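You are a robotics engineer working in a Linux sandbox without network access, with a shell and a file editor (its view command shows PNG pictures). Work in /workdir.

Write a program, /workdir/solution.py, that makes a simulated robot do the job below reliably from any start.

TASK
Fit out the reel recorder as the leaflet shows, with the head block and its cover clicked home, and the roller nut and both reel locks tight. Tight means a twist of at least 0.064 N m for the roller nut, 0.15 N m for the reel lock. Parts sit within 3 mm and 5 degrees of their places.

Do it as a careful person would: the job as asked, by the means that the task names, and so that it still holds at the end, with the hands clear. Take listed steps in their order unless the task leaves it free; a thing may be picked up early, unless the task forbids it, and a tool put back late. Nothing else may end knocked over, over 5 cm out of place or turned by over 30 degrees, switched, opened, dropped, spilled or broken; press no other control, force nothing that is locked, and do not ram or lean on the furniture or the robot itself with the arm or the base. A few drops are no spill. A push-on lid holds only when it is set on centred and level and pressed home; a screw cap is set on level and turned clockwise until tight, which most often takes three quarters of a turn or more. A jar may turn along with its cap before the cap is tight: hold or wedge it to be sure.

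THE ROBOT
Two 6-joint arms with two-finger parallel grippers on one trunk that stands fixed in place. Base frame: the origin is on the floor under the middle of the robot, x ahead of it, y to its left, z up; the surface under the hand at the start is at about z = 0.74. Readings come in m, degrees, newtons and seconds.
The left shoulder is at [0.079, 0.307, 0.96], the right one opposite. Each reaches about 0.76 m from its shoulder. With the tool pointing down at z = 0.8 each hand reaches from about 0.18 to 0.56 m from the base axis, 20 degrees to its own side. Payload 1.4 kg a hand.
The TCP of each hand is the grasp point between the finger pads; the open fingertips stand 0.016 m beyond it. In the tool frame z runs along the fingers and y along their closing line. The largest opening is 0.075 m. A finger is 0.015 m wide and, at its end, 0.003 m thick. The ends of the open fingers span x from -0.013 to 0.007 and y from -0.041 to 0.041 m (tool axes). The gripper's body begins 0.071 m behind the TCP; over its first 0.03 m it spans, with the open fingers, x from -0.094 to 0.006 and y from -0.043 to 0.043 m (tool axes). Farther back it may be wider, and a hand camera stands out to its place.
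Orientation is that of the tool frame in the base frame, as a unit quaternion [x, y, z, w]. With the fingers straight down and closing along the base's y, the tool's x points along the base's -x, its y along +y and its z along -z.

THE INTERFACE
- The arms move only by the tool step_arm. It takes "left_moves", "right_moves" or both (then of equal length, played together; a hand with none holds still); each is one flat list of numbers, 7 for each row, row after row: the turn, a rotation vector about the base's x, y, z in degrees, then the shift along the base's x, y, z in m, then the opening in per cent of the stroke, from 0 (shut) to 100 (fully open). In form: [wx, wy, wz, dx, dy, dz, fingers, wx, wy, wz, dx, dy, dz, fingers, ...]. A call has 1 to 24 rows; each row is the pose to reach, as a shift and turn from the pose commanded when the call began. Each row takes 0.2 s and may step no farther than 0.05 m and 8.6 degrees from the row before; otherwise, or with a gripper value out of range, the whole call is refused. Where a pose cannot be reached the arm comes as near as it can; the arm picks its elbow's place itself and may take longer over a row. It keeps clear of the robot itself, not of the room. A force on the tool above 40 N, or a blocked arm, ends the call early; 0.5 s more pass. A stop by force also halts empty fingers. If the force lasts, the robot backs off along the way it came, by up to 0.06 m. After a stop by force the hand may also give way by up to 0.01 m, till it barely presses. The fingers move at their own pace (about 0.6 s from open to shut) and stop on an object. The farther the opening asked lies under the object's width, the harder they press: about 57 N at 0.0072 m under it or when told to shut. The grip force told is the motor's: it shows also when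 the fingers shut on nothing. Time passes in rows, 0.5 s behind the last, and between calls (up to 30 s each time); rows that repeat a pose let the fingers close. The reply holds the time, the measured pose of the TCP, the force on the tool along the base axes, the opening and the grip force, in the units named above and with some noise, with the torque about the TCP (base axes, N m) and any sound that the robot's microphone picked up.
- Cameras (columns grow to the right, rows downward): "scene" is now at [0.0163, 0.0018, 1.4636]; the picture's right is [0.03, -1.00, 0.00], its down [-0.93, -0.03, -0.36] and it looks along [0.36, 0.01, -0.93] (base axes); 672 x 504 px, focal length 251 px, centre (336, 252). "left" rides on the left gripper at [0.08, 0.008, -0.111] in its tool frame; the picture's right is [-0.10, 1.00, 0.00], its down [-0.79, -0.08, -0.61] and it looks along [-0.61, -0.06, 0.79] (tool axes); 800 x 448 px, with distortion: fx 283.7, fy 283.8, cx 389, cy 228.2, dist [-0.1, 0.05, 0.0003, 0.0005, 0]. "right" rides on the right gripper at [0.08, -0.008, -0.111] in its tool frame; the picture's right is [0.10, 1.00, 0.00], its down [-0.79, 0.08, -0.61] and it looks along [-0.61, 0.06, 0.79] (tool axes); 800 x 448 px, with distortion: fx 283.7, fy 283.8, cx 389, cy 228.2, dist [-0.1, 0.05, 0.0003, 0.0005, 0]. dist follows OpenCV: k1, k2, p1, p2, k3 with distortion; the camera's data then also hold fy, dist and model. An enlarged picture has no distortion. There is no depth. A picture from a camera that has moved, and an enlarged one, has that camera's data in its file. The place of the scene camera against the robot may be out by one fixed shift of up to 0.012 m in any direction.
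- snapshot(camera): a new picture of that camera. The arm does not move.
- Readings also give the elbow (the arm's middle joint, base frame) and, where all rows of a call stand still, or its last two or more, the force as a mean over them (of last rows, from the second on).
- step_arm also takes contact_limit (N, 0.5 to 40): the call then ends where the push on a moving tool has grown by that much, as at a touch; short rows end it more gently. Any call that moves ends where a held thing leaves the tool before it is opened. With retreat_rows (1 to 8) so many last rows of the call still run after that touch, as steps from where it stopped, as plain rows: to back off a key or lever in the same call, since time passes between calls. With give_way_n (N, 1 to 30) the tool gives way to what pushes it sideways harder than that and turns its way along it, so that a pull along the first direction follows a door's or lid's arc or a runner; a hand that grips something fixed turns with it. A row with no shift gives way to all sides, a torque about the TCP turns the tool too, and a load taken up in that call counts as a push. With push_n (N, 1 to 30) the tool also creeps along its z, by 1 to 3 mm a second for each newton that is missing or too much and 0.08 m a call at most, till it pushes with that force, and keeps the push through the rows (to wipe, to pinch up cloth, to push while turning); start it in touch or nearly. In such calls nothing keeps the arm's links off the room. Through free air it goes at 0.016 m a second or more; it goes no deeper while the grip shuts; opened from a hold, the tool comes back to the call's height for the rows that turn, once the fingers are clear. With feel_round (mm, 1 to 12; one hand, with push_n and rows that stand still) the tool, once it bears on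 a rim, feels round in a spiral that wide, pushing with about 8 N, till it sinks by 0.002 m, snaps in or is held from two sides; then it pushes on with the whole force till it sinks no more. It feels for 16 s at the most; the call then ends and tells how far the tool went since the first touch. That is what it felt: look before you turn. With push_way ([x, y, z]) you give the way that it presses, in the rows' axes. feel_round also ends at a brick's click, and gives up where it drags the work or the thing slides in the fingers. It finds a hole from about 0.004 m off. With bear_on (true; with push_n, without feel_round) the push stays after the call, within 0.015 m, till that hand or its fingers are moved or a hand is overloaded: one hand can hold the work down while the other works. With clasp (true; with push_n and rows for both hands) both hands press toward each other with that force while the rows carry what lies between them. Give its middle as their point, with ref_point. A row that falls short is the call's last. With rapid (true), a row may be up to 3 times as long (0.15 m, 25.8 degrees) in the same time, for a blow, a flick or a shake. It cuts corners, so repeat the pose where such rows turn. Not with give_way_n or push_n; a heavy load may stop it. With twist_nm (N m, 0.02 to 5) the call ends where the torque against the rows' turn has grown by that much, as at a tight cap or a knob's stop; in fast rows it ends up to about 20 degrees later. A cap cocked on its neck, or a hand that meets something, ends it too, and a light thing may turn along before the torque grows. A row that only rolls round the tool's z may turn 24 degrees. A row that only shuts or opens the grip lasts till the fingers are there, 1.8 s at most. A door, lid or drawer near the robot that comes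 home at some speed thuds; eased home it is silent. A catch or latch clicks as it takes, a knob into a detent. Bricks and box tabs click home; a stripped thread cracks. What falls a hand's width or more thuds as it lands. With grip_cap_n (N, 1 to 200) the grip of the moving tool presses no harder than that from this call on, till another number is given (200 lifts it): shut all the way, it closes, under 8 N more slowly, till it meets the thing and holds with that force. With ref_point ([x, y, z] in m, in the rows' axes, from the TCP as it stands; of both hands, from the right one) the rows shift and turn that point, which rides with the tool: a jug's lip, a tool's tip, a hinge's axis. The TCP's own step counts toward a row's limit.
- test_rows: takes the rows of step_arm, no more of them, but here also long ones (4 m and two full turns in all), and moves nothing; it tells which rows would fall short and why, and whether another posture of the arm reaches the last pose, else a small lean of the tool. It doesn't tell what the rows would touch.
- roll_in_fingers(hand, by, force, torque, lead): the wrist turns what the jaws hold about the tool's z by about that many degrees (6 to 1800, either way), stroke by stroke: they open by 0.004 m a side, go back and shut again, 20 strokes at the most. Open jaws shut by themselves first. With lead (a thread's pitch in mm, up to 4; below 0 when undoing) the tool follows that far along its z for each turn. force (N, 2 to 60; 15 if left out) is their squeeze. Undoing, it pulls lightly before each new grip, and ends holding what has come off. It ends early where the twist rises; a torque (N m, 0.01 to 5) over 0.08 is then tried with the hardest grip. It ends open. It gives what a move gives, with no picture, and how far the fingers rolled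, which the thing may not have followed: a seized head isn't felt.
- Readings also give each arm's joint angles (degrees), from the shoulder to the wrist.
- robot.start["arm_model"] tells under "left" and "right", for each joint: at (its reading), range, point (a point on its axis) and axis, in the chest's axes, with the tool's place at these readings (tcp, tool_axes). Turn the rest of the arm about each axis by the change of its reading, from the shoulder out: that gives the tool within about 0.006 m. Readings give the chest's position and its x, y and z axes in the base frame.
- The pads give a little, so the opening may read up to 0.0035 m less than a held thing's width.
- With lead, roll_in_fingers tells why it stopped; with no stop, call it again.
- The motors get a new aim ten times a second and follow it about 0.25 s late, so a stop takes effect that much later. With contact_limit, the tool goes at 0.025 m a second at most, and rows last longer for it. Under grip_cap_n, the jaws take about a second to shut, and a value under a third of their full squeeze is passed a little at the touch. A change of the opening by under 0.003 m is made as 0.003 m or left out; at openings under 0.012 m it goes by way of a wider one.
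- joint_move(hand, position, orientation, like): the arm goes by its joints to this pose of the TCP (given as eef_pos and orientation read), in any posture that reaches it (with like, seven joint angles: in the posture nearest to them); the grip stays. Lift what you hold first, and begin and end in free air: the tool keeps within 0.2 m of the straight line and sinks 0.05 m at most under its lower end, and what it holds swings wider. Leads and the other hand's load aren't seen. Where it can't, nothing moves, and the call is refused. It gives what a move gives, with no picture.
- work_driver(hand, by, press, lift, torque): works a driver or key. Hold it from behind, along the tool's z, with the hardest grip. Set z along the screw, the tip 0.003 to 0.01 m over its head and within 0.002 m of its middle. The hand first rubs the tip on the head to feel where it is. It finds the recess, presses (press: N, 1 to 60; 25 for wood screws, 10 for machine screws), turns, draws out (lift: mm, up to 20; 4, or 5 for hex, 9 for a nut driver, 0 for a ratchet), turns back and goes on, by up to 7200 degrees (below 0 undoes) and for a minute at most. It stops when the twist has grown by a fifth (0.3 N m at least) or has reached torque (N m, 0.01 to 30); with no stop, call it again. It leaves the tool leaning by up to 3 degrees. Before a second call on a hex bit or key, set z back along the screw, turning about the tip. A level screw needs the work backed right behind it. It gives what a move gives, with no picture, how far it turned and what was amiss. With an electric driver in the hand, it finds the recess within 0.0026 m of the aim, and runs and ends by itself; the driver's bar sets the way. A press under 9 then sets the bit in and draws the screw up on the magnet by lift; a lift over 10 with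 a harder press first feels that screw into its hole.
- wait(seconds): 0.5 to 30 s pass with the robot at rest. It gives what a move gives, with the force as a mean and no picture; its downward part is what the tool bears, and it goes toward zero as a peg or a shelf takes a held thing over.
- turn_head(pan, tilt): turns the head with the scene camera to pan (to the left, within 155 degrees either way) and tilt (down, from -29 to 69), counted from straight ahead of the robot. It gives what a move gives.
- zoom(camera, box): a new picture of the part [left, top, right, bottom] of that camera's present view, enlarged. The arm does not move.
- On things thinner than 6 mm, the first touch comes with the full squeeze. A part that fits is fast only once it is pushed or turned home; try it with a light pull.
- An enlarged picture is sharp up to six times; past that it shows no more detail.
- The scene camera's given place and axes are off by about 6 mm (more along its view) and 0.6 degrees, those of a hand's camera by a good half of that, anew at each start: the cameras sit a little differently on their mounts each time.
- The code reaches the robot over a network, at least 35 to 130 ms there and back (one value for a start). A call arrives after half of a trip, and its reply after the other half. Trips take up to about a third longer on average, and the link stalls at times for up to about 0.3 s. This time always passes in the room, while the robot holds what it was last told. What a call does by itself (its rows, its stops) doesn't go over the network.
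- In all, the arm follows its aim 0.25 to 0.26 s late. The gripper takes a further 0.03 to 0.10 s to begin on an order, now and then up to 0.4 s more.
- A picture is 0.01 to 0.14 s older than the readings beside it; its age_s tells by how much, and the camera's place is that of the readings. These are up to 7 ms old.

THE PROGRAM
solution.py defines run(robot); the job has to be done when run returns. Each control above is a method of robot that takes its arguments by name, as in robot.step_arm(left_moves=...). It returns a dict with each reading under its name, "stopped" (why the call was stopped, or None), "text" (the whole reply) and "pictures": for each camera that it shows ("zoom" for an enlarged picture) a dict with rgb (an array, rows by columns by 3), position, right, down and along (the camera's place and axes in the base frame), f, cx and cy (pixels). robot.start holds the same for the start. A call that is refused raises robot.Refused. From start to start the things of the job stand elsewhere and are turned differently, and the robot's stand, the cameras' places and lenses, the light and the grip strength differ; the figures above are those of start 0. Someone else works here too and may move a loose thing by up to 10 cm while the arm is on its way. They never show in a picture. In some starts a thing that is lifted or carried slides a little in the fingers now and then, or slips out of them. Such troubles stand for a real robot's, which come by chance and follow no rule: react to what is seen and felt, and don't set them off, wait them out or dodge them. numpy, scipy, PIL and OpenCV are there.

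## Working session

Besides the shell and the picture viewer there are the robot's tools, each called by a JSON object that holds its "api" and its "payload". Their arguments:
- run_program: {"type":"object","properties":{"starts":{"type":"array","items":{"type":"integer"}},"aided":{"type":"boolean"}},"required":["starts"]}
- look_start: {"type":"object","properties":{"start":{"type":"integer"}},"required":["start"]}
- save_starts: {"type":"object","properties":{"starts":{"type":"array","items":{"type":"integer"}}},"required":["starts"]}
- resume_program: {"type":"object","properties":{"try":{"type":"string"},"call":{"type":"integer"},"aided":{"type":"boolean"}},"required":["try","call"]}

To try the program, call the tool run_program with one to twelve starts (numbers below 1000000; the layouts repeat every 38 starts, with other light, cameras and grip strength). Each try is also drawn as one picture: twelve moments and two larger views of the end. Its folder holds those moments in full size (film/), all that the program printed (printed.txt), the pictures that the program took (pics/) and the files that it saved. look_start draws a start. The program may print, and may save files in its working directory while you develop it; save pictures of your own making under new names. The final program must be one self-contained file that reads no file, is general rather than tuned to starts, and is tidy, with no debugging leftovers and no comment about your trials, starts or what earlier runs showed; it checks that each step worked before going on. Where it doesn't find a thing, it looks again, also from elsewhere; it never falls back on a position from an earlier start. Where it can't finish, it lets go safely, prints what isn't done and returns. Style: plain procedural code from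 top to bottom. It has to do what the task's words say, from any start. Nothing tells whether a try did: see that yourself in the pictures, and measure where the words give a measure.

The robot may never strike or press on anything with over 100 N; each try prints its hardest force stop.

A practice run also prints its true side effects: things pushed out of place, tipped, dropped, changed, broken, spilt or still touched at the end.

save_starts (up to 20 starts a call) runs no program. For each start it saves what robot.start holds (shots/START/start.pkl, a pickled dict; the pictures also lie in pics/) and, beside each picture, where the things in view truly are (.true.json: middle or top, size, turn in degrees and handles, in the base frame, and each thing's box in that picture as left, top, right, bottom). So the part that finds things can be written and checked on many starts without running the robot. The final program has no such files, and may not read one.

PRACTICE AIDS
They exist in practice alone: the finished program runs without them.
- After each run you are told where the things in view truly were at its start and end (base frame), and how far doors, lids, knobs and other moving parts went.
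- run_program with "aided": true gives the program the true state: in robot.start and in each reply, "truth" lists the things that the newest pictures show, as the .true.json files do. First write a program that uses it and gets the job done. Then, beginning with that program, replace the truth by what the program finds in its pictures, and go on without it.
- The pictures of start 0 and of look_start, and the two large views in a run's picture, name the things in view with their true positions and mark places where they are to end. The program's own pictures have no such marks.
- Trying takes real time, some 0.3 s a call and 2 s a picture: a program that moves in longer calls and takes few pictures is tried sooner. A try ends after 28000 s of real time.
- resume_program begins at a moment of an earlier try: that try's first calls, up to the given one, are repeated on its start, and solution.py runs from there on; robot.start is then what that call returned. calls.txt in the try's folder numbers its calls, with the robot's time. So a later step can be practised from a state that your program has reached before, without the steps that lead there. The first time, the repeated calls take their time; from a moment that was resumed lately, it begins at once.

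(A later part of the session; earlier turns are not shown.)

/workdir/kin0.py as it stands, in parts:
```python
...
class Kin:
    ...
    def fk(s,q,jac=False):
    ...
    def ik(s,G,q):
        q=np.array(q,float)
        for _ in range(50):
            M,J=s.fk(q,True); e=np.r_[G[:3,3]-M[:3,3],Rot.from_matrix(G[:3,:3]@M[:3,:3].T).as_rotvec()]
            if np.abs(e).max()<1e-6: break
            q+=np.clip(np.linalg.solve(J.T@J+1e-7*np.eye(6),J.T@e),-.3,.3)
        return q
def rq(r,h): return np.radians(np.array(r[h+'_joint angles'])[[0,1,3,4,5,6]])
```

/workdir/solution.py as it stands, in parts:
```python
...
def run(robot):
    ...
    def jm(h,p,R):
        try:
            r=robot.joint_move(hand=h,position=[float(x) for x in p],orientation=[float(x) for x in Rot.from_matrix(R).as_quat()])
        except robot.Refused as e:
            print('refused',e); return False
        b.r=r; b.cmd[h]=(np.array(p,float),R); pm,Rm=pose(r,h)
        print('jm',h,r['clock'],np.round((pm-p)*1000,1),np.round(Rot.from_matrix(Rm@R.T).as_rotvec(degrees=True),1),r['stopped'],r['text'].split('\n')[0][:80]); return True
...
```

View /workdir/tmp/m.png

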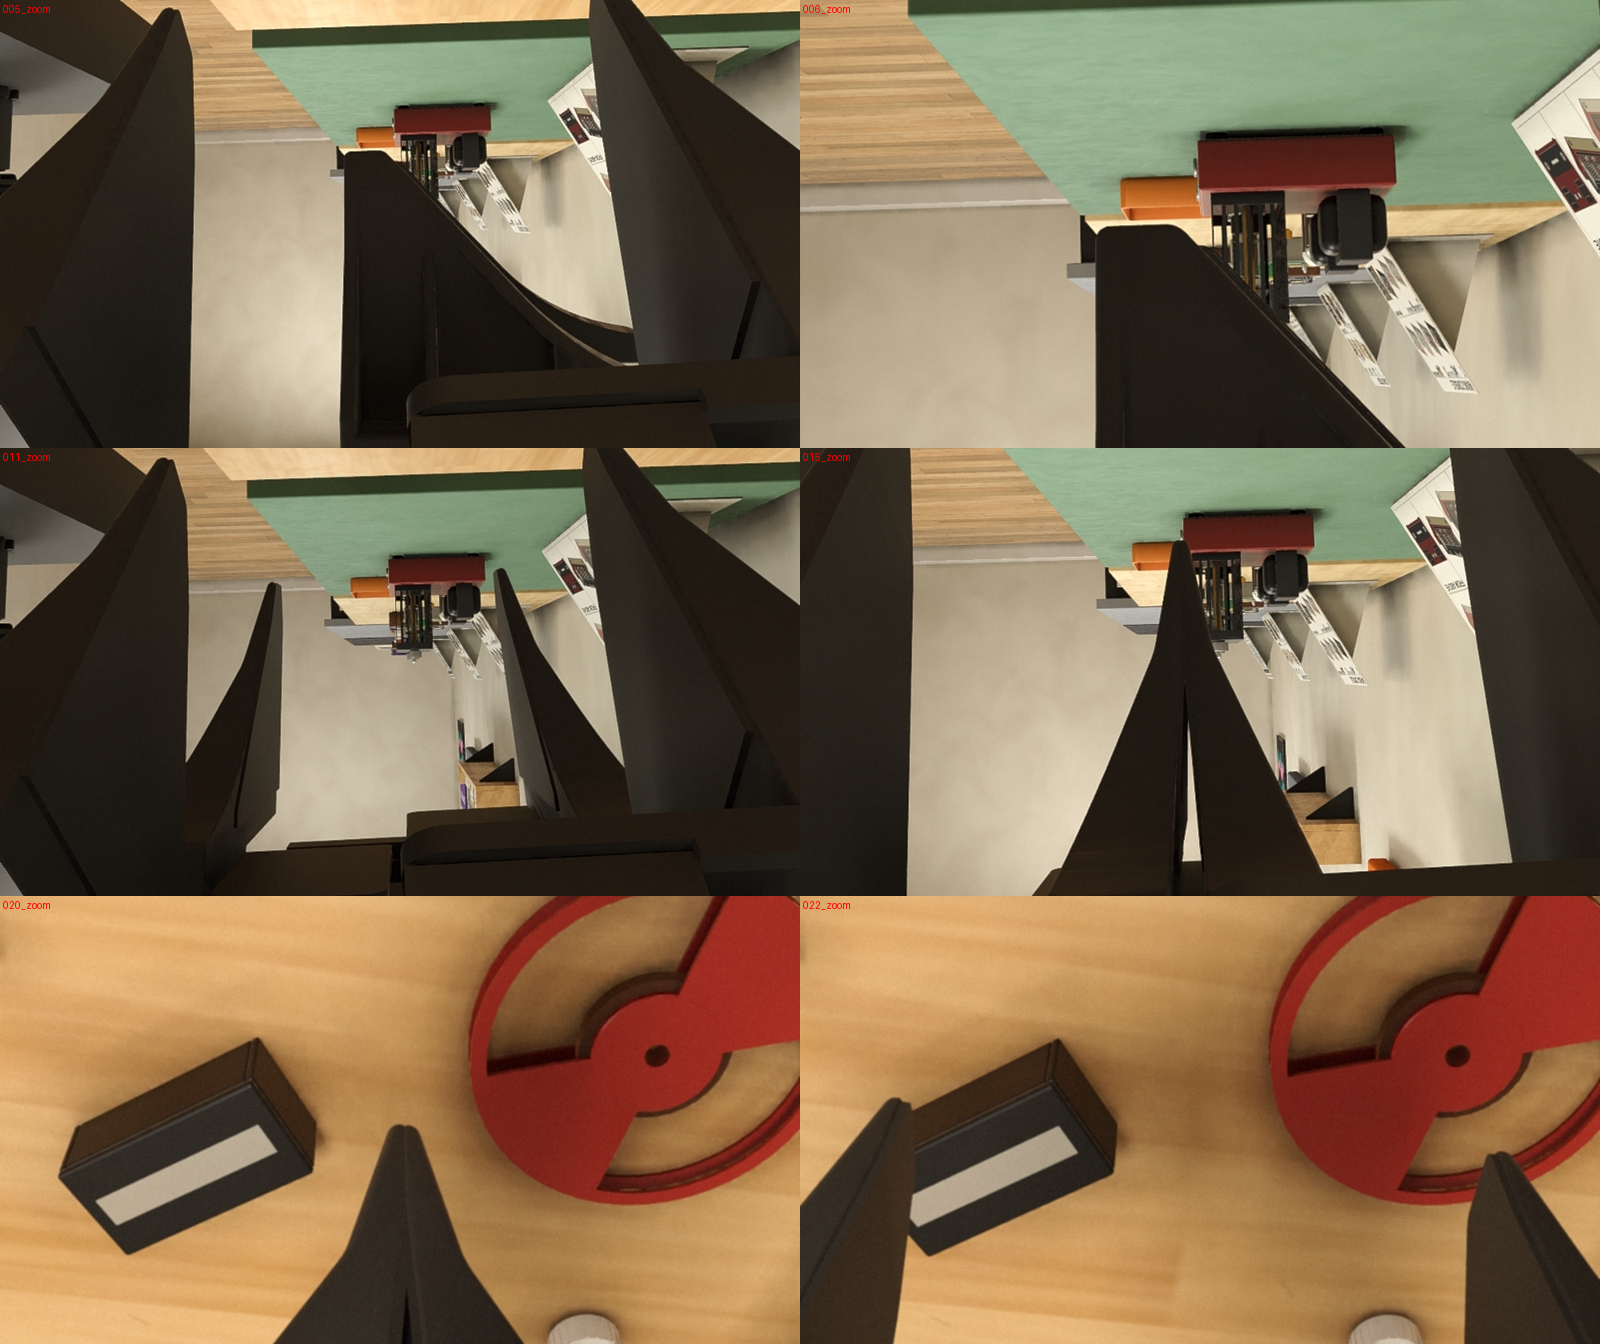

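```bash
mkdir -p /workdir/src; cd /workdir/src; cat > a_geometry.py <<'EOF'
import math
from types import SimpleNamespace

import cv2
import numpy as np
from scipy.ndimage import map_coordinates
from scipy.optimize import least_squares
from scipy.spatial import ConvexHull
from scipy.spatial.transform import Rotation

MM = 0.001
DEG = math.pi / 180
HANDS = ("left", "right")
inv = np.linalg.inv
norm = np.linalg.norm


# ---------------------------------------------------------------- poses (4 x 4)

def frame(rotation=None, place=None):
    pose = np.eye(4)
    if rotation is not None:
        pose[:3, :3] = rotation
    if place is not None:
        pose[:3, 3] = place
    return pose


def shift(x, y, z):
    return frame(place=[x, y, z])


def turn(axis, angle):
    return frame(Rotation.from_euler(axis, angle).as_matrix())


def apply(pose, points):
    return np.asarray(points) @ pose[:3, :3].T + pose[:3, 3]


def from_twist(twist):
    return frame(Rotation.from_rotvec(twist[3:]).as_matrix(), twist[:3])


def to_twist(pose):
    return np.r_[pose[:3, 3], Rotation.from_matrix(pose[:3, :3]).as_rotvec()]


def gap(start, end):
    """The shift and the turn, in base axes, that lead from one pose to another."""
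    spin = Rotation.from_matrix(end[:3, :3] @ start[:3, :3].T).as_rotvec()
    return np.r_[end[:3, 3] - start[:3, 3], spin]


def moved(pose, step):
    return frame(Rotation.from_rotvec(step[3:]).as_matrix() @ pose[:3, :3], pose[:3, 3] + step[:3])


def heading(pose):
    return math.atan2(pose[1, 0], pose[0, 0])


def lean(pose):
    return math.acos(min(1.0, pose[2, 2]))


def wrap(angle, period=2 * math.pi):
    return (angle + period / 2) % period - period / 2


def upright(x, y, z, yaw=0.0):
    return shift(x, y, z) @ turn("z", yaw)
EOF
cat > b_shapes.py <<'EOF'


# ---------------------------------------------------------------- shapes (given in mm)
# A shape is a list of convex solids and flat loops.  "dark" is +1 where an outline is darker
# inside than outside, -1 where it is lighter, 0 where any change of colour will do, and None
# for a solid that only hides other things.

def circle(x, y, radius, z, count=36, first=0.0, last=360.0):
    angles = np.linspace(first, last, count, endpoint=last - first < 360) * DEG
    return np.c_[x + radius * np.cos(angles), y + radius * np.sin(angles), np.full(count, z)]


def rectangle(x, y, half_x, half_y, z):
    return np.array([[x + a * half_x, y + b * half_y, z] for a, b in ((-1, -1), (1, -1), (1, 1), (-1, 1))], float)


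def solid(corners, dark=0):
    points = np.vstack(corners) * MM
    planes = np.unique(ConvexHull(points).equations.round(7), axis=0)
    return SimpleNamespace(points=points, planes=planes, dark=dark, closed=True)


def loop(points, dark=0, closed=True):
    """An edge on a face that looks up; its inside lies to the left of its run."""
    return SimpleNamespace(points=np.array(points, float) * MM, planes=None, dark=dark, closed=closed)


def drum(x, y, profile, dark=0, count=36):
    return solid([circle(x, y, radius, z, count) for radius, z in profile], dark)


def slab(x, y, half_x, half_y, bottom, top, dark=0, bevel=0.0):
    corners = [rectangle(x, y, half_x, half_y, bottom), rectangle(x, y, half_x, half_y, top - bevel)]
    return solid(corners + [rectangle(x, y, half_x - bevel, half_y - bevel, top)], dark)


def placed(shape, pose, hidden=False):
    """The shape in another frame; if hidden, only what it covers up."""
    result = []
    for piece in shape:
        if piece.planes is None and hidden:
            continue
        planes = None if piece.planes is None else piece.planes @ inv(pose)
        result.append(SimpleNamespace(points=apply(pose, piece.points), planes=planes,
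                                      dark=None if hidden else piece.dark, closed=piece.closed))
    return result


def post(x, y, radius, bottom, top):
    return drum(x, y, [(radius + 0.3, bottom), (radius + 0.3, top)], None, 10)


DECK_HEIGHT = 0.070
DECK = [
    loop([(141, -104, 0), (141, 104, 0)], -1, False), loop([(-141, 104, 0), (-141, -104, 0)], -1, False),
    loop([(135, 110, 0), (-135, 110, 0)], -1, False), loop([(-135, -110, 0), (135, -110, 0)], -1, False),
    slab(-28, -66, 36, 17, 0, 6, 1, 1), post(-48, -66, 3, 6, 18), post(-8, -66, 2, 6, 18),
    post(61, -74, 3, 4, 27), post(61, -54, 3.5, 0, 17),
    *(drum(x, 43, [(25.9, 0), (25.9, 5), (24.9, 6)], 1) for x in (-77, 77)),
    *(post(x, 43, 4, 6, 31) for x in (-77, 77)),
    *(drum(x, y, [(7.5, 0), (7.5, 3), (6.5, 4)], 1, 24) for x, y in ((-117, -62), (117, -62), (61, -74))),
    *(post(x, -62, 3, 4, 24) for x in (-117, 117)),
]


def hand_shape(opening):
    """Fingers and gripper body in the tool frame, a little enlarged."""
    half = opening / MM / 2
    shape = [slab(-44, 0, 56, 52, -130, -66, None)]
    for side in (-1, 1):
        for low, high in (((17, -8, 4), (-8, -28, 9)), ((-8, -28, 9), (-70, -92, 32))):
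            corners = [(x, side * (half + y), z) for z, back, thick in (low, high)
                       for x in (8, back) for y in (-0.7, thick)]
            shape.append(solid([corners], None))
    return shape
EOF
cat > c_vision.py <<'EOF'


# ---------------------------------------------------------------- pictures

def prepare(picture):
    """A picture with its camera's pose and its colours on a scale that light does not change."""
    axes = np.array([picture["right"], picture["down"], picture["along"]], float).T
    rgb = np.asarray(picture["rgb"], np.float32)
    return SimpleNamespace(
        pose=frame(Rotation.from_matrix(axes).as_matrix(), picture["position"]),
        focal=np.array([picture["f"], picture.get("fy", picture["f"])]),
        centre=np.array([picture["cx"], picture["cy"]]) - 0.5, dist=picture.get("dist"),
        size=np.array(rgb.shape[1::-1]), rgb=cv2.GaussianBlur(rgb, (0, 0), 0.8))


def pixels(view, points):
    """Where points, given in the camera's frame, show in the picture."""
    flat = points[..., :2] / np.maximum(points[..., 2:], 0.005)
    if view.dist is not None:
        k1, k2, p1, p2 = view.dist[:4]
        x, y = flat[..., 0], flat[..., 1]
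        r2 = x * x + y * y
        scale = 1 + k1 * r2 + k2 * r2 * r2
        flat = np.stack([x * scale + 2 * p1 * x * y + p2 * (r2 + 2 * x * x),
                         y * scale + p1 * (r2 + 2 * y * y) + 2 * p2 * x * y], -1)
    return flat * view.focal + view.centre


def colours_at(image, spots):
    spots = np.asarray(spots, np.float32)
    return cv2.remap(image, spots[..., 0], spots[..., 1], cv2.INTER_LINEAR, borderMode=cv2.BORDER_REPLICATE)


def covered(points, eye, shape):
    """Which points lie behind a solid of the shape, seen from the eye."""
    hidden = np.zeros(len(points), bool)
    rays = points - eye
    reach = 1 - 0.6 * MM / norm(rays, axis=1)
    for piece in shape:
        if piece.planes is None:
            continue
        rate = rays @ piece.planes[:, :3].T
        height = piece.planes[:, :3] @ eye + piece.planes[:, 3] + 0.1 * MM
        crossing = -height / np.where(np.abs(rate) < 1e-12, 1e-12, rate)
        enters = np.where(rate < 0, crossing, 0).max(1)
        leaves = np.where(rate >= 0, crossing, 9).min(1)
        hidden |= enters < np.minimum(leaves, reach)
    return hidden


def outline(view, shape, pose, blockers=(), spacing=4.0):
    """Points on the visible edges of a shape, with their pixels and outward normals.

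    The pose leads from the shape's frame to the camera's; blockers are in the camera's frame.
    """
    eye = inv(pose)[:3, 3]
    starts, ends, dark = [], [], []
    for piece in shape:
        seen = apply(pose, piece.points)
        if piece.dark is None or seen[:, 2].max() < 0.03:
            continue
        ring = piece.points
        if piece.planes is not None:
            if seen[:, 2].min() < 0.01:
                continue
            flat = (seen[:, :2] / seen[:, 2:] * 1000).astype(np.float32)
            ring = ring[cv2.convexHull(flat, clockwise=True, returnPoints=False).ravel()]
        count = len(ring) - (not piece.closed)
        starts.append(ring[:count])
        ends.append(np.roll(ring, -1, 0)[:count])
        dark.append(np.full(count, piece.dark))
    if not starts:
        return SimpleNamespace(points=np.zeros((0, 3)), spots=np.zeros((0, 2)), normals=np.zeros((0, 2)), dark=np.zeros(0))
    starts, ends, dark = np.vstack(starts), np.vstack(ends), np.concatenate(dark)
    depth = np.maximum(norm((starts + ends) / 2 - eye, axis=1), 0.08)
    total = np.r_[0, np.cumsum(norm(ends - starts, axis=1) * view.focal[0] / depth)]
    marks = np.arange(spacing / 2, total[-1], spacing)
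    index = np.searchsorted(total, marks) - 1
    runs = (ends - starts)[index]
    points = starts[index] + runs * ((marks - total[index]) / np.diff(total)[index])[:, None]
    seen = apply(pose, points)
    spots = pixels(view, seen)
    along = pixels(view, apply(pose, points + runs * 0.001)) - spots
    normals = np.c_[-along[:, 1], along[:, 0]] / (norm(along, axis=1)[:, None] + 1e-12)
    keep = (seen[:, 2] > 0.03) & (spots > 3).all(1) & (spots < view.size - 4).all(1)
    keep[keep] = ~covered(points[keep], eye, shape) & ~covered(seen[keep], np.zeros(3), blockers)
    return SimpleNamespace(points=points[keep], spots=spots[keep], normals=normals[keep], dark=dark[index][keep])


def edge_strength(inner, outer, dark):
    """How much two colours differ, in the sense that is expected."""
    change = (outer - inner) / ((outer + inner) / 2 + 25)
    level = (outer.min(-1) - inner.min(-1)) / ((outer.min(-1) + inner.min(-1)) / 2 + 25)
    tint = change - change.mean(-1, keepdims=True)
    either = np.sqrt((change ** 2).mean(-1) + 3 * (tint ** 2).mean(-1))
    return np.where(dark == 0, either, level * dark)


def find_edges(view, edge, reach):
    """For each outline point: the offset along its normal to the best edge, and its strength."""
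    steps = np.arange(-math.ceil(reach) - 2, math.ceil(reach) + 2.1, 0.5)
    lines = edge.spots[:, None] + edge.normals[:, None] * steps[None, :, None]
    sideways = edge.normals[:, None, ::-1] * [1, -1]
    profile = sum(colours_at(view.rgb, lines + k * sideways) for k in (-1, 0, 1)) / 3
    inner, outer, steps = profile[:, :-4], profile[:, 4:], steps[2:-2]
    strength = edge_strength(inner, outer, edge.dark[:, None])
    slope = np.where(edge.dark[:, None] == 0, norm(outer - inner, axis=2), (outer.min(2) - inner.min(2)) * edge.dark[:, None])
    peak = (slope[:, 1:-1] >= slope[:, :-2]) & (slope[:, 1:-1] > slope[:, 2:])
    merit = np.tanh(strength[:, 1:-1] / 0.25) * np.exp(-0.7 * (steps[1:-1] / reach) ** 2) * peak
    best = merit.argmax(1) + 1
    rows = np.arange(len(best))
    before, here, after = (slope[rows, best + k] for k in (-1, 0, 1))
    fine = np.clip(0.5 * (before - after) / np.minimum(before - 2 * here + after, -1e-6), -1, 1)
    return steps[best] + 0.5 * fine, np.where(merit.max(1) > 0, strength[rows, best], 0)


def refine(views, shape, pose, spread, blockers=(), reaches=(6, 4, 2.5, 1.5, 1.0), prior=None):
    """Fits a shape's pose in the camera's frame to the edges in views taken from one place.

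    Spread is how far (shift, turn; in the shape's axes) it may lie from the prior; reaches are
    the search lengths in thousandths of a radian times four, about one plain pixel each.
    """
    prior = pose if prior is None else prior
    nudges = [from_twist(1e-5 * unit) for unit in np.eye(6)]
    share = count = 0
    information = np.diag(1 / np.square(spread))
    for reach in reaches:
        found = []
        for view in views:
            edge = outline(view, shape, pose, blockers)
            if len(edge.points):
                span = max(1.5, reach * view.focal[0] / 284)
                offsets, strength = find_edges(view, edge, span)
                goals = edge.spots + edge.normals * offsets[:, None]
                found.append((view, edge, goals, np.tanh(strength / 0.15) * (strength > 0.04), span))
        if not found:
            return SimpleNamespace(pose=pose, share=0.0, count=0, doubt=np.array(spread))
        for _ in range(4):
            information = np.diag(1 / np.square(spread))
            pull = -information @ to_twist(inv(prior) @ pose)
            good = count = 0
            for view, edge, goals, trust, span in found:
                misses = [((goals - pixels(view, apply(pose @ nudge, edge.points))) * edge.normals).sum(1)
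                          for nudge in [np.eye(4)] + nudges]
                slopes = (misses[0][:, None] - np.array(misses[1:]).T) / 1e-5
                width = max(0.6, span / 3)
                weights = trust / (1 + (misses[0] / width) ** 2) ** 2 / (2 * width) ** 2
                information = information + slopes.T @ (slopes * weights[:, None])
                pull = pull + slopes.T @ (weights * misses[0])
                good += ((np.abs(misses[0]) < 0.8 + view.focal[0] / 1200) & (trust > 0)).sum()
                count += len(trust)
            pose = pose @ from_twist(np.linalg.solve(information, pull))
        share = good / count
    return SimpleNamespace(pose=pose, share=share, count=count, doubt=np.sqrt(np.diag(inv(information))))


def scan(view, shape, pose, reach, step, yaws=(0.0,), blockers=(), keep=3):
    """Slides and turns a shape in its own plane; gives the poses whose outline fits best."""
    ticks = np.arange(-reach, reach + step / 2, step)
    grid = np.stack([*np.meshgrid(ticks, ticks), np.zeros((len(ticks),) * 2)], -1).reshape(-1, 3)
    half = max(1.0, 0.7 * step * view.focal[0] / norm(pose[:3, 3]))
    smooth = cv2.GaussianBlur(view.rgb, (0, 0), 0.6 * half)
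    results = []
    for yaw in yaws:
        turned = pose @ turn("z", yaw)
        edge = outline(view, shape, turned, blockers, 2.0)
        if len(edge.points) < 8:
            continue
        pick = np.linspace(0, len(edge.points) - 1, min(120, len(edge.points))).astype(int)
        spots = pixels(view, apply(turned, edge.points[pick])[None] + (grid @ pose[:3, :3].T)[:, None])
        reach_out = edge.normals[pick] * half
        strength = edge_strength(colours_at(smooth, spots - reach_out), colours_at(smooth, spots + reach_out), edge.dark[pick])
        inside = (spots > 0).all(2) & (spots < view.size).all(2)
        score = (np.tanh(strength / 0.3) * inside).mean(1).reshape(len(ticks), -1).astype(np.float32)
        peaks = np.flatnonzero(score >= cv2.dilate(score, np.ones((5, 5), np.uint8)))
        for index in peaks[np.argsort(-score.ravel()[peaks])[:keep]]:
            results.append((score.ravel()[index], pose @ shift(*grid[index]) @ turn("z", yaw)))
    results.sort(key=lambda result: -result[0])
    return [result[1] for result in results[:keep]]
EOF
cd ..; cat > build.py <<'EOF'
import glob,sys
src=''.join(open(f).read() for f in sorted(glob.glob('/workdir/src/*.py')))
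open('/workdir/core.py','w').write(src)
if len(sys.argv)>1: open('/workdir/solution.py','w').write(src)
EOF
cat > dev.py <<'EOF'
import sys,glob,json,pickle,time
sys.path.insert(0,'/workdir')
from core import *
np.set_printoptions(precision=2,suppress=True,linewidth=200)
def rundir(run):
    a=str(run).split('_'); return sorted(glob.glob(f'/workdir/runs/{int(a[0]):03d}_start'+(a[1] if len(a)>1 else '*')))[0]
def loadf(f):
    c=json.load(open(f[:-4]+'.json')); c['rgb']=cv2.imread(f)[:,:,::-1].copy(); v=prepare(c); v.raw=c['rgb']; v.file=f; return v
def load(run,n): return loadf(glob.glob(f'{rundir(run)}/pics/{n:03d}_*.png')[0])
def draw(view,shape,pose,blockers=(),im=None,col=(255,0,0),sp=3):
    im=np.clip(view.rgb,0,255).astype('u1') if im is None else im
    e=outline(view,shape,pose,blockers,sp)
    for u,n in zip(e.spots,e.normals): cv2.circle(im,(int(u[0]*16),int(u[1]*16)),10,col,-1,cv2.LINE_AA,4)
    return im
def sheet(ims,cols=2,out='/workdir/tmp/m.png',w=None):
    if w: ims=[cv2.resize(i,(w,int(i.shape[0]*w/i.shape[1])),interpolation=cv2.INTER_AREA) for i in ims]
    h=max(i.shape[0] for i in ims); W=max(i.shape[1] for i in ims); S=np.zeros((h*((len(ims)+cols-1)//cols),W*cols,3),'u1')
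    for j,i in enumerate(ims): S[(j//cols)*h:(j//cols)*h+i.shape[0],(j%cols)*W:(j%cols)*W+i.shape[1]]=i
    cv2.imwrite(out,S[:,:,::-1])
def tw(M):
    t=to_twist(M); return np.r_[t[:3]*1000,t[3:]/DEG]
def readpose(r,h): return frame(Rotation.from_quat(r[h+'_orientation']).as_matrix(),r[h+'_eef_pos'])
EOF
cat > tmp/cal.py <<'EOF'
import sys; sys.path.insert(0,'/workdir')
from dev import *
for run in sys.argv[1:]:
    d=rundir(run); L=pickle.load(open(d+'/log.pkl','rb')); st=pickle.load(open(d+'/start.pkl','rb'))
    rec=[t for t in st['truth'] if t['name']=='reel recorder'][0]; REC=upright(*rec['centre'][:2],0.81,rec['yaw']*DEG)
    files=[f for f in sorted(glob.glob(d+'/pics/*.png')) if 'zoom' not in f and '000_' not in f]
    reads=[L[i-1][1] for i in range(len(L)) if L[i][0]=='snap']
    out=[];ims=[]
    for f,r in zip(files,reads):
        h='left' if 'left' in f else 'right'; v=loadf(f); tool=readpose(r,h)
        bl=placed(hand_shape(r[h+'_opening']),inv(v.pose)@tool); P=inv(v.pose)@REC; t0=time.time()
        c=scan(v,DECK,P,0.03,0.003,np.arange(-6,7,3)*DEG,bl)
        fits=[refine([v],DECK,p,[.02]*3+[.08]*3,bl,(10,8,6,4,2.5,1.5,1)) for p in c]
        if not fits: continue
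        b=max(fits,key=lambda x:x.share)
        true_cam=REC@inv(b.pose); E=inv(tool)@true_cam@inv(v.pose)@tool
        print(f[-13:],round(b.share,2),b.count,tw(E),np.round(b.doubt*[1e3,1e3,1e3,57,57,57],2),r[h+'_joint angles'],round(time.time()-t0,1))
        out.append((h,r,v.pose,b)); ims.append(draw(v,DECK,b.pose,bl))
    pickle.dump((st,out),open(f'/workdir/tmp/cal_{run}.pkl','wb'))
sheet(ims[5:25:4]+ims[-1:],2)
EOF
python3 build.py; python3 tmp/cal.py 6_0
```

```text
/004_left.png 0.94 310 [10.57 -4.11 -5.12  0.58  1.4  -3.06] [0.11 0.22 0.15 0.1  0.08 0.09] [19.1, 6.5, 0.0, 112.9, 42.0, 49.3, -63.1] 0.2
/010_left.png 0.94 309 [10.59 -3.99 -5.04  0.6   1.38 -3.09] [0.11 0.2  0.15 0.1  0.08 0.09] [19.1, 6.5, 0.0, 113.0, 41.9, 49.2, -63.2] 0.2
/014_left.png 0.94 310 [10.4  -3.89 -5.01  0.59  1.35 -3.06] [0.11 0.21 0.15 0.1  0.08 0.09] [19.1, 6.5, 0.0, 113.0, 41.9, 49.2, -63.2] 0.2
019_right.png 0.79 228 [ 2.11 -0.56 -5.78 -0.77 -0.94 -2.67] [0.19 0.87 0.63 0.18 0.19 0.15] [0.4, 3.0, 0.0, 102.0, 74.4, 90.1, -0.4] 0.2
/026_left.png 1.0 284 [ 7.64  3.56  0.68  0.16  0.94 -1.76] [0.1  0.12 0.3  0.2  0.22 0.06] [39.4, 27.9, 0.0, 92.3, 59.2, 89.5, 1.7] 0.2
/029_left.png 0.78 356 [ 9.67 -2.4  -0.51 -0.19  1.65 -2.13] [0.19 0.09 0.18 0.15 0.15 0.07] [40.8, 34.2, 0.0, 78.7, 66.2, 89.5, -41.7] 0.2
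/032_left.png 0.79 331 [ 9.35 -6.77 -1.56  1.25  1.29 -2.21] [0.11 0.14 0.12 0.09 0.07 0.07] [36.4, 19.0, 0.0, 106.0, 54.4, 80.9, -79.9] 0.2
/036_left.png 0.91 349 [ 4.63  4.37 -0.29 -0.93  1.15 -1.59] [0.11 0.11 0.15 0.15 0.1  0.07] [36.3, 29.1, 0.0, 88.6, 54.4, 96.3, 43.2] 0.2
/039_left.png 0.93 323 [ 0.84  2.8   1.27 -1.23  0.12 -1.54] [0.1  0.1  0.17 0.14 0.1  0.07] [32.3, 15.7, 0.0, 103.0, 59.8, 99.1, 82.4] 0.2
/043_left.png 0.99 330 [ 6.26  5.73 -0.33 -0.32  1.33 -2.12] [0.09 0.13 0.2  0.18 0.12 0.07] [38.5, 37.0, 0.0, 71.8, 70.5, 90.6, 11.8] 0.2
/046_left.png 0.75 386 [ 9.4  -3.86 -1.11  0.44  2.24 -1.84] [0.17 0.12 0.15 0.11 0.12 0.07] [32.8, 28.8, 0.0, 86.7, 56.0, 79.2, -48.8] 0.3
/049_left.png 0.9 330 [ 8.5  -5.11 -1.35  1.18  1.2  -2.01] [0.13 0.13 0.15 0.11 0.1  0.06] [43.2, 30.5, 0.0, 83.0, 65.9, 89.3, -75.0] 0.2
/053_left.png 0.99 358 [ 2.95  4.19  0.58 -0.97  1.31 -1.75] [0.08 0.12 0.19 0.13 0.12 0.06] [29.1, 26.3, 0.0, 96.8, 58.4, 89.6, 43.0] 0.3
/056_left.png 0.92 362 [-0.96  3.66  1.09 -1.62  0.6  -1.84] [0.09 0.09 0.14 0.14 0.1  0.06] [35.7, 21.3, 0.0, 102.2, 55.8, 99.3, 78.7] 0.2
/060_left.png 0.9 341 [10.19  4.08  0.91  0.03  1.46 -2.2 ] [0.09 0.11 0.28 0.2  0.13 0.06] [38.6, 21.4, 0.0, 98.7, 51.2, 89.6, -5.1] 0.2
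/063_left.png 0.87 371 [11.5  -3.53 -3.01  0.64  1.73 -2.69] [0.09 0.19 0.14 0.09 0.08 0.07] [28.5, 8.0, 0.0, 117.6, 34.1, 62.6, -49.6] 0.3
/066_left.png 0.84 354 [ 9.11 -5.78 -1.1   1.28  1.02 -2.12] [0.12 0.12 0.12 0.08 0.08 0.05] [41.1, 29.6, 0.0, 90.4, 59.3, 89.2, -81.4] 0.2
/070_left.png 0.94 374 [ 5.66  4.13  1.09 -0.74  1.34 -1.59] [0.11 0.11 0.16 0.12 0.1  0.07] [31.9, 17.7, 0.0, 103.5, 48.2, 98.5, 35.5] 0.3
/073_left.png 0.97 333 [-0.86  2.57 -0.11 -1.25  0.29 -1.8 ] [0.1  0.1  0.14 0.15 0.11 0.06] [28.2, 23.9, 0.0, 96.2, 59.4, 90.8, 80.5] 0.2
/077_left.png 0.92 243 [ 8.59  3.47  1.64 -0.1   0.61 -2.19] [0.12 0.18 0.38 0.29 0.23 0.09] [34.6, 24.1, 0.0, 93.0, 62.2, 90.5, -6.1] 0.2
081_right.png 0.94 376 [ 1.04  1.68  2.06 -1.02 -0.25 -2.63] [0.14 0.08 0.21 0.15 0.15 0.05] [43.3, 50.6, 0.0, 53.2, 75.6, 89.8, -8.3] 0.3
086_right.png 0.82 374 [ 5.82 -4.27 -0.03 -0.38  0.93 -2.54] [0.11 0.11 0.15 0.14 0.1  0.07] [43.3, 34.6, 0.0, 80.6, 65.5, 99.4, 85.7] 0.3
089_right.png 0.75 354 [-0.3   2.22  1.41 -0.33 -0.64 -2.75] [0.16 0.15 0.21 0.15 0.12 0.08] [42.4, 31.0, 0.0, 84.5, 57.7, 84.6, -36.0] 0.3
093_right.png 0.9 359 [ 0.43 -0.8   1.07  0.45 -0.85 -2.3 ] [0.11 0.1  0.17 0.16 0.1  0.07] [43.1, 40.7, 0.0, 63.8, 72.7, 80.7, -76.9] 0.3
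097_right.png 0.84 323 [ 3.4  -2.82  0.99 -0.95  0.75 -2.41] [0.18 0.1  0.19 0.14 0.1  0.09] [43.2, 48.3, 0.0, 57.3, 64.3, 100.0, 43.8] 0.2
101_right.png 0.82 345 [ 2.58 -3.41  1.33 -1.    0.83 -2.45] [0.14 0.1  0.15 0.13 0.09 0.06] [38.0, 48.2, 0.0, 60.5, 71.0, 90.7, 67.7] 0.2
104_right.png 0.91 383 [ 0.94  0.99  2.02 -0.54 -0.79 -2.34] [0.15 0.08 0.19 0.15 0.11 0.05] [48.2, 49.3, 0.0, 50.2, 79.7, 90.3, -26.0] 0.3
107_right.png 0.85 377 [-1.04 -0.31  2.36  0.4  -0.78 -2.53] [0.1  0.09 0.13 0.12 0.08 0.05] [42.3, 40.2, 0.0, 72.2, 67.6, 80.7, -82.0] 0.3
111_right.png 0.8 346 [ 1.36  2.38  0.09 -0.94  0.3  -2.97] [0.12 0.18 0.26 0.19 0.15 0.07] [41.5, 30.1, 0.0, 84.5, 56.8, 88.5, -5.5] 0.3
114_right.png 0.78 373 [ 6.07 -1.29 -0.46 -0.88  0.73 -2.77] [0.18 0.1  0.21 0.15 0.1  0.1 ] [53.5, 24.8, 0.0, 95.9, 38.6, 116.9, 48.1] 0.3
118_right.png 0.84 391 [ 2.18 -4.1   0.58 -1.12  0.84 -2.44] [0.09 0.1  0.15 0.14 0.09 0.06] [38.7, 38.7, 0.0, 76.2, 64.7, 90.5, 73.0] 0.3
121_right.png 0.85 365 [ 2.12 -0.56  0.72 -0.39 -0.63 -2.32] [0.13 0.1  0.12 0.11 0.07 0.05] [43.3, 41.9, 0.0, 69.2, 56.6, 82.5, -31.4] 0.3
124_right.png 0.82 367 [-1.54  0.27  2.77  0.16 -1.14 -2.33] [0.13 0.1  0.14 0.13 0.09 0.06] [47.9, 35.8, 0.0, 80.7, 63.6, 89.2, -67.3] 0.3
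```

View /workdir/tmp/m.png

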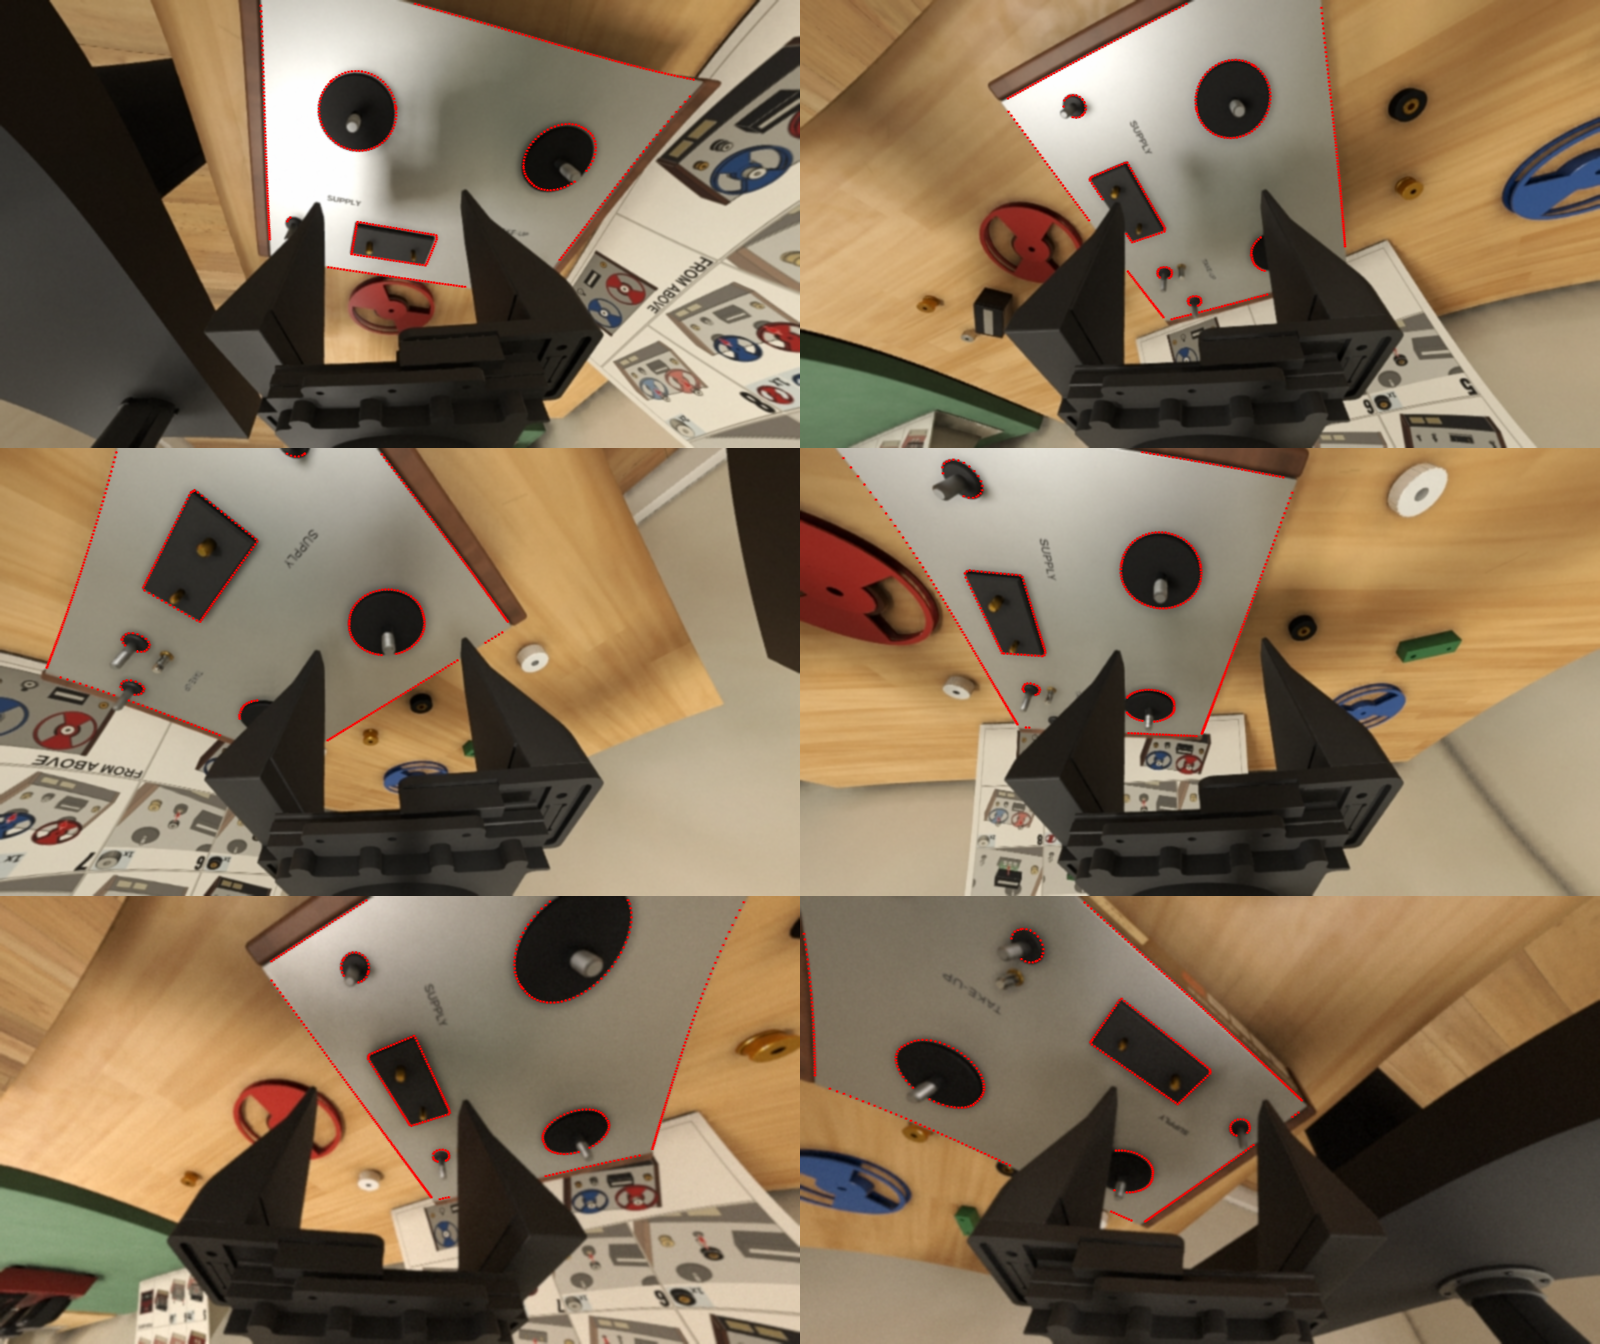

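```bash
cd /workdir; python3 tmp/cal.py 6_9 6_3 | awk '{print $2}' | tr '\n' ' '; cat > tmp/fitk.py <<'EOF'
import sys; sys.path.insert(0,'/workdir')
from dev import *
from kin0 import Kin,rq
for run in ['6_0','6_9','6_3']:
    st,out=pickle.load(open(f'/workdir/tmp/cal_{run}.pkl','rb'))
    rec=[t for t in st['truth'] if t['name']=='reel recorder'][0]
    K={h:Kin(st,h) for h in HANDS}; D=[]; last={}
    for h,r,cam,b in out:
        tool=readpose(r,h); q=K[h].ik(tool,rq(r,h)); M,J=K[h].fk(q,True)
        s=np.sign(np.round((q-last.get(h,K[h].q0))/0.02)); last[h]=q
        if b.share>0.6: D.append((h,q,inv(M)@cam,b.pose,s,J))
    for mode in ('off','off+grav','off+back','off+grav+back'):
        def res(z,full=False):
            REC=upright(rec['centre'][0]+z[0],rec['centre'][1]+z[1],0.81,rec['yaw']*DEG+z[2]); R=[]
            for h,q,mount,P,s,J in D:
                a=z[3:].reshape(2,24)[HANDS.index(h)]
                dq=a[:6]+('grav' in mode)*a[12:18]*J[2]+('back' in mode)*a[18:24]*s
                M=K[h].fk(q+dq)
                meas=REC@inv(P)@inv(mount)@inv(from_twist(a[6:12]))
                R.append(tw(inv(M)@meas))
            R=np.array(R)
            if full: return R
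            sg=np.r_[[3*DEG]*6,[.003]*3,[.4*DEG]*3,[5*DEG]*6,[1*DEG]*6]
            return np.r_[(R/[.4,.4,.4,.15,.15,.1]).ravel(),z[:3]/[.0004,.0004,.3*DEG],z[3:]/np.r_[sg,sg]]
        z=least_squares(res,np.zeros(51),x_scale=0.01).x
        print(run,mode,'rms',res(z,True).std(0))
        if mode in('off','off+grav+back'):
          for a in z[3:].reshape(2,24): print('   off',a[:6]/DEG,'mount',a[6:9]*1000,a[9:12]/DEG,*(('grav',a[12:18]/DEG,'back',a[18:]/DEG) if mode!='off' else ()))
EOF
python3 tmp/fitk.py
```

```text
0.97 0.89 0.93 0.91 0.9 0.92 0.9 0.93 0.93 0.87 0.93 0.92 0.89 0.88 0.92 0.96 0.95 0.9 0.86 0.94 0.84 0.81 0.96 0.93 0.87 0.87 0.67 0.89 0.88 0.82 0.89 0.97 0.86 0.99 0.9 0.96 0.93 0.96 0.98 0.89 0.96 0.89 0.91 0.95 0.92 1.0 0.84 0.98 0.93 0.76 0.69 0.82 0.92 0.89 0.8 0.66 0.8 0.77 0.87 0.66 0.68 0.84 6_0 off rms [0.75 0.95 1.23 0.3  0.33 0.21]
   off [-0.96  0.31  0.68  0.2   0.41  1.85] mount [ 2.96 -0.54 -4.4 ] [ 0.1   0.47 -0.01]
   off [-0.08  0.7   0.35 -1.2  -1.   -3.3 ] mount [ 0.38  0.23 -5.63] [-0.05  0.01 -0.11]
6_0 off+grav rms [0.79 0.92 0.99 0.26 0.29 0.19]
6_0 off+back rms [0.61 0.76 1.15 0.3  0.3  0.17]
6_0 off+grav+back rms [0.67 0.76 0.77 0.24 0.28 0.15]
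   off [-0.83  0.84  1.23  0.52  0.4   1.6 ] mount [ 3.08 -0.63 -3.38] [0.1  0.45 0.  ] grav [-0.    1.34  3.73 -9.19 -0.33 -0.8 ] back [-0.12 -0.14 -0.1  -0.08 -0.14 -0.08]
   off [-0.11 -2.81  1.92 -1.73 -0.98 -3.06] mount [-0.05 -0.03 -5.42] [-0.02  0.16 -0.07] grav [-0.   -7.22  2.6   1.22 -1.19  0.24] back [-0.07 -0.24 -0.14 -0.04 -0.11 -0.07]
6_9 off rms [0.57 0.81 0.67 0.2  0.19 0.17]
   off [ 0.87 -0.37  1.14 -1.82  1.09 -0.64] mount [ 4.62 -0.19 -7.07] [ 0.31 -0.01  0.02]
   off [-1.42  0.88 -0.04  1.51 -0.99  1.3 ] mount [ 2.37 -0.07 -2.22] [-0.12 -0.23  0.03]
6_9 off+grav rms [0.52 0.85 0.42 0.2  0.16 0.17]
6_9 off+back rms [0.49 0.67 0.46 0.2  0.14 0.12]
6_9 off+grav+back rms [0.46 0.69 0.34 0.19 0.14 0.12]
   off [ 0.76 -1.4   1.98 -1.82  1.11 -0.72] mount [ 4.37 -0.37 -7.07] [ 0.33 -0.04  0.02] grav [-0.   -2.89  3.18 -2.43 -0.1  -0.24] back [-0.11 -0.01 -0.02 -0.04 -0.14 -0.06]
   off [-1.36  1.59 -1.11  1.9  -0.98  1.32] mount [ 2.29 -0.07 -1.27] [-0.13 -0.25  0.02] grav [ 0.    1.19 -2.01 -0.67 -1.18 -0.33] back [-0.06 -0.07 -0.   -0.07 -0.11  0.  ]
6_3 off rms [0.83 1.04 0.76 0.24 0.19 0.26]
   off [ 0.45 -0.03  1.22 -1.86  0.58 -0.24] mount [ 1.58 -1.75  0.47] [-0.29  0.2   0.03]
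   off [-0.75 -0.02  0.69 -0.39 -0.96 -1.29] mount [-3.52  1.08  3.11] [-0.16 -0.09 -0.01]
6_3 off+grav rms [0.75 1.06 0.65 0.23 0.18 0.25]
6_3 off+back rms [0.71 0.93 0.62 0.24 0.16 0.21]
6_3 off+grav+back rms [0.65 0.97 0.58 0.23 0.16 0.21]
   off [ 0.35 -0.44  2.28 -2.04  0.61 -0.25] mount [ 1.18 -1.91 -0.51] [-0.27  0.17  0.03] grav [-0.   -1.14  3.58 -2.61 -0.16 -1.28] back [-0.13  0.01 -0.01 -0.02 -0.08 -0.03]
   off [-0.71  0.25 -0.36 -0.2  -0.94 -1.31] mount [-3.67  1.03  3.66] [-0.18 -0.11 -0.02] grav [-0.    0.33 -3.04  0.55  1.26  0.51] back [-0.06 -0.11 -0.05 -0.05 -0.11 -0.09]
```

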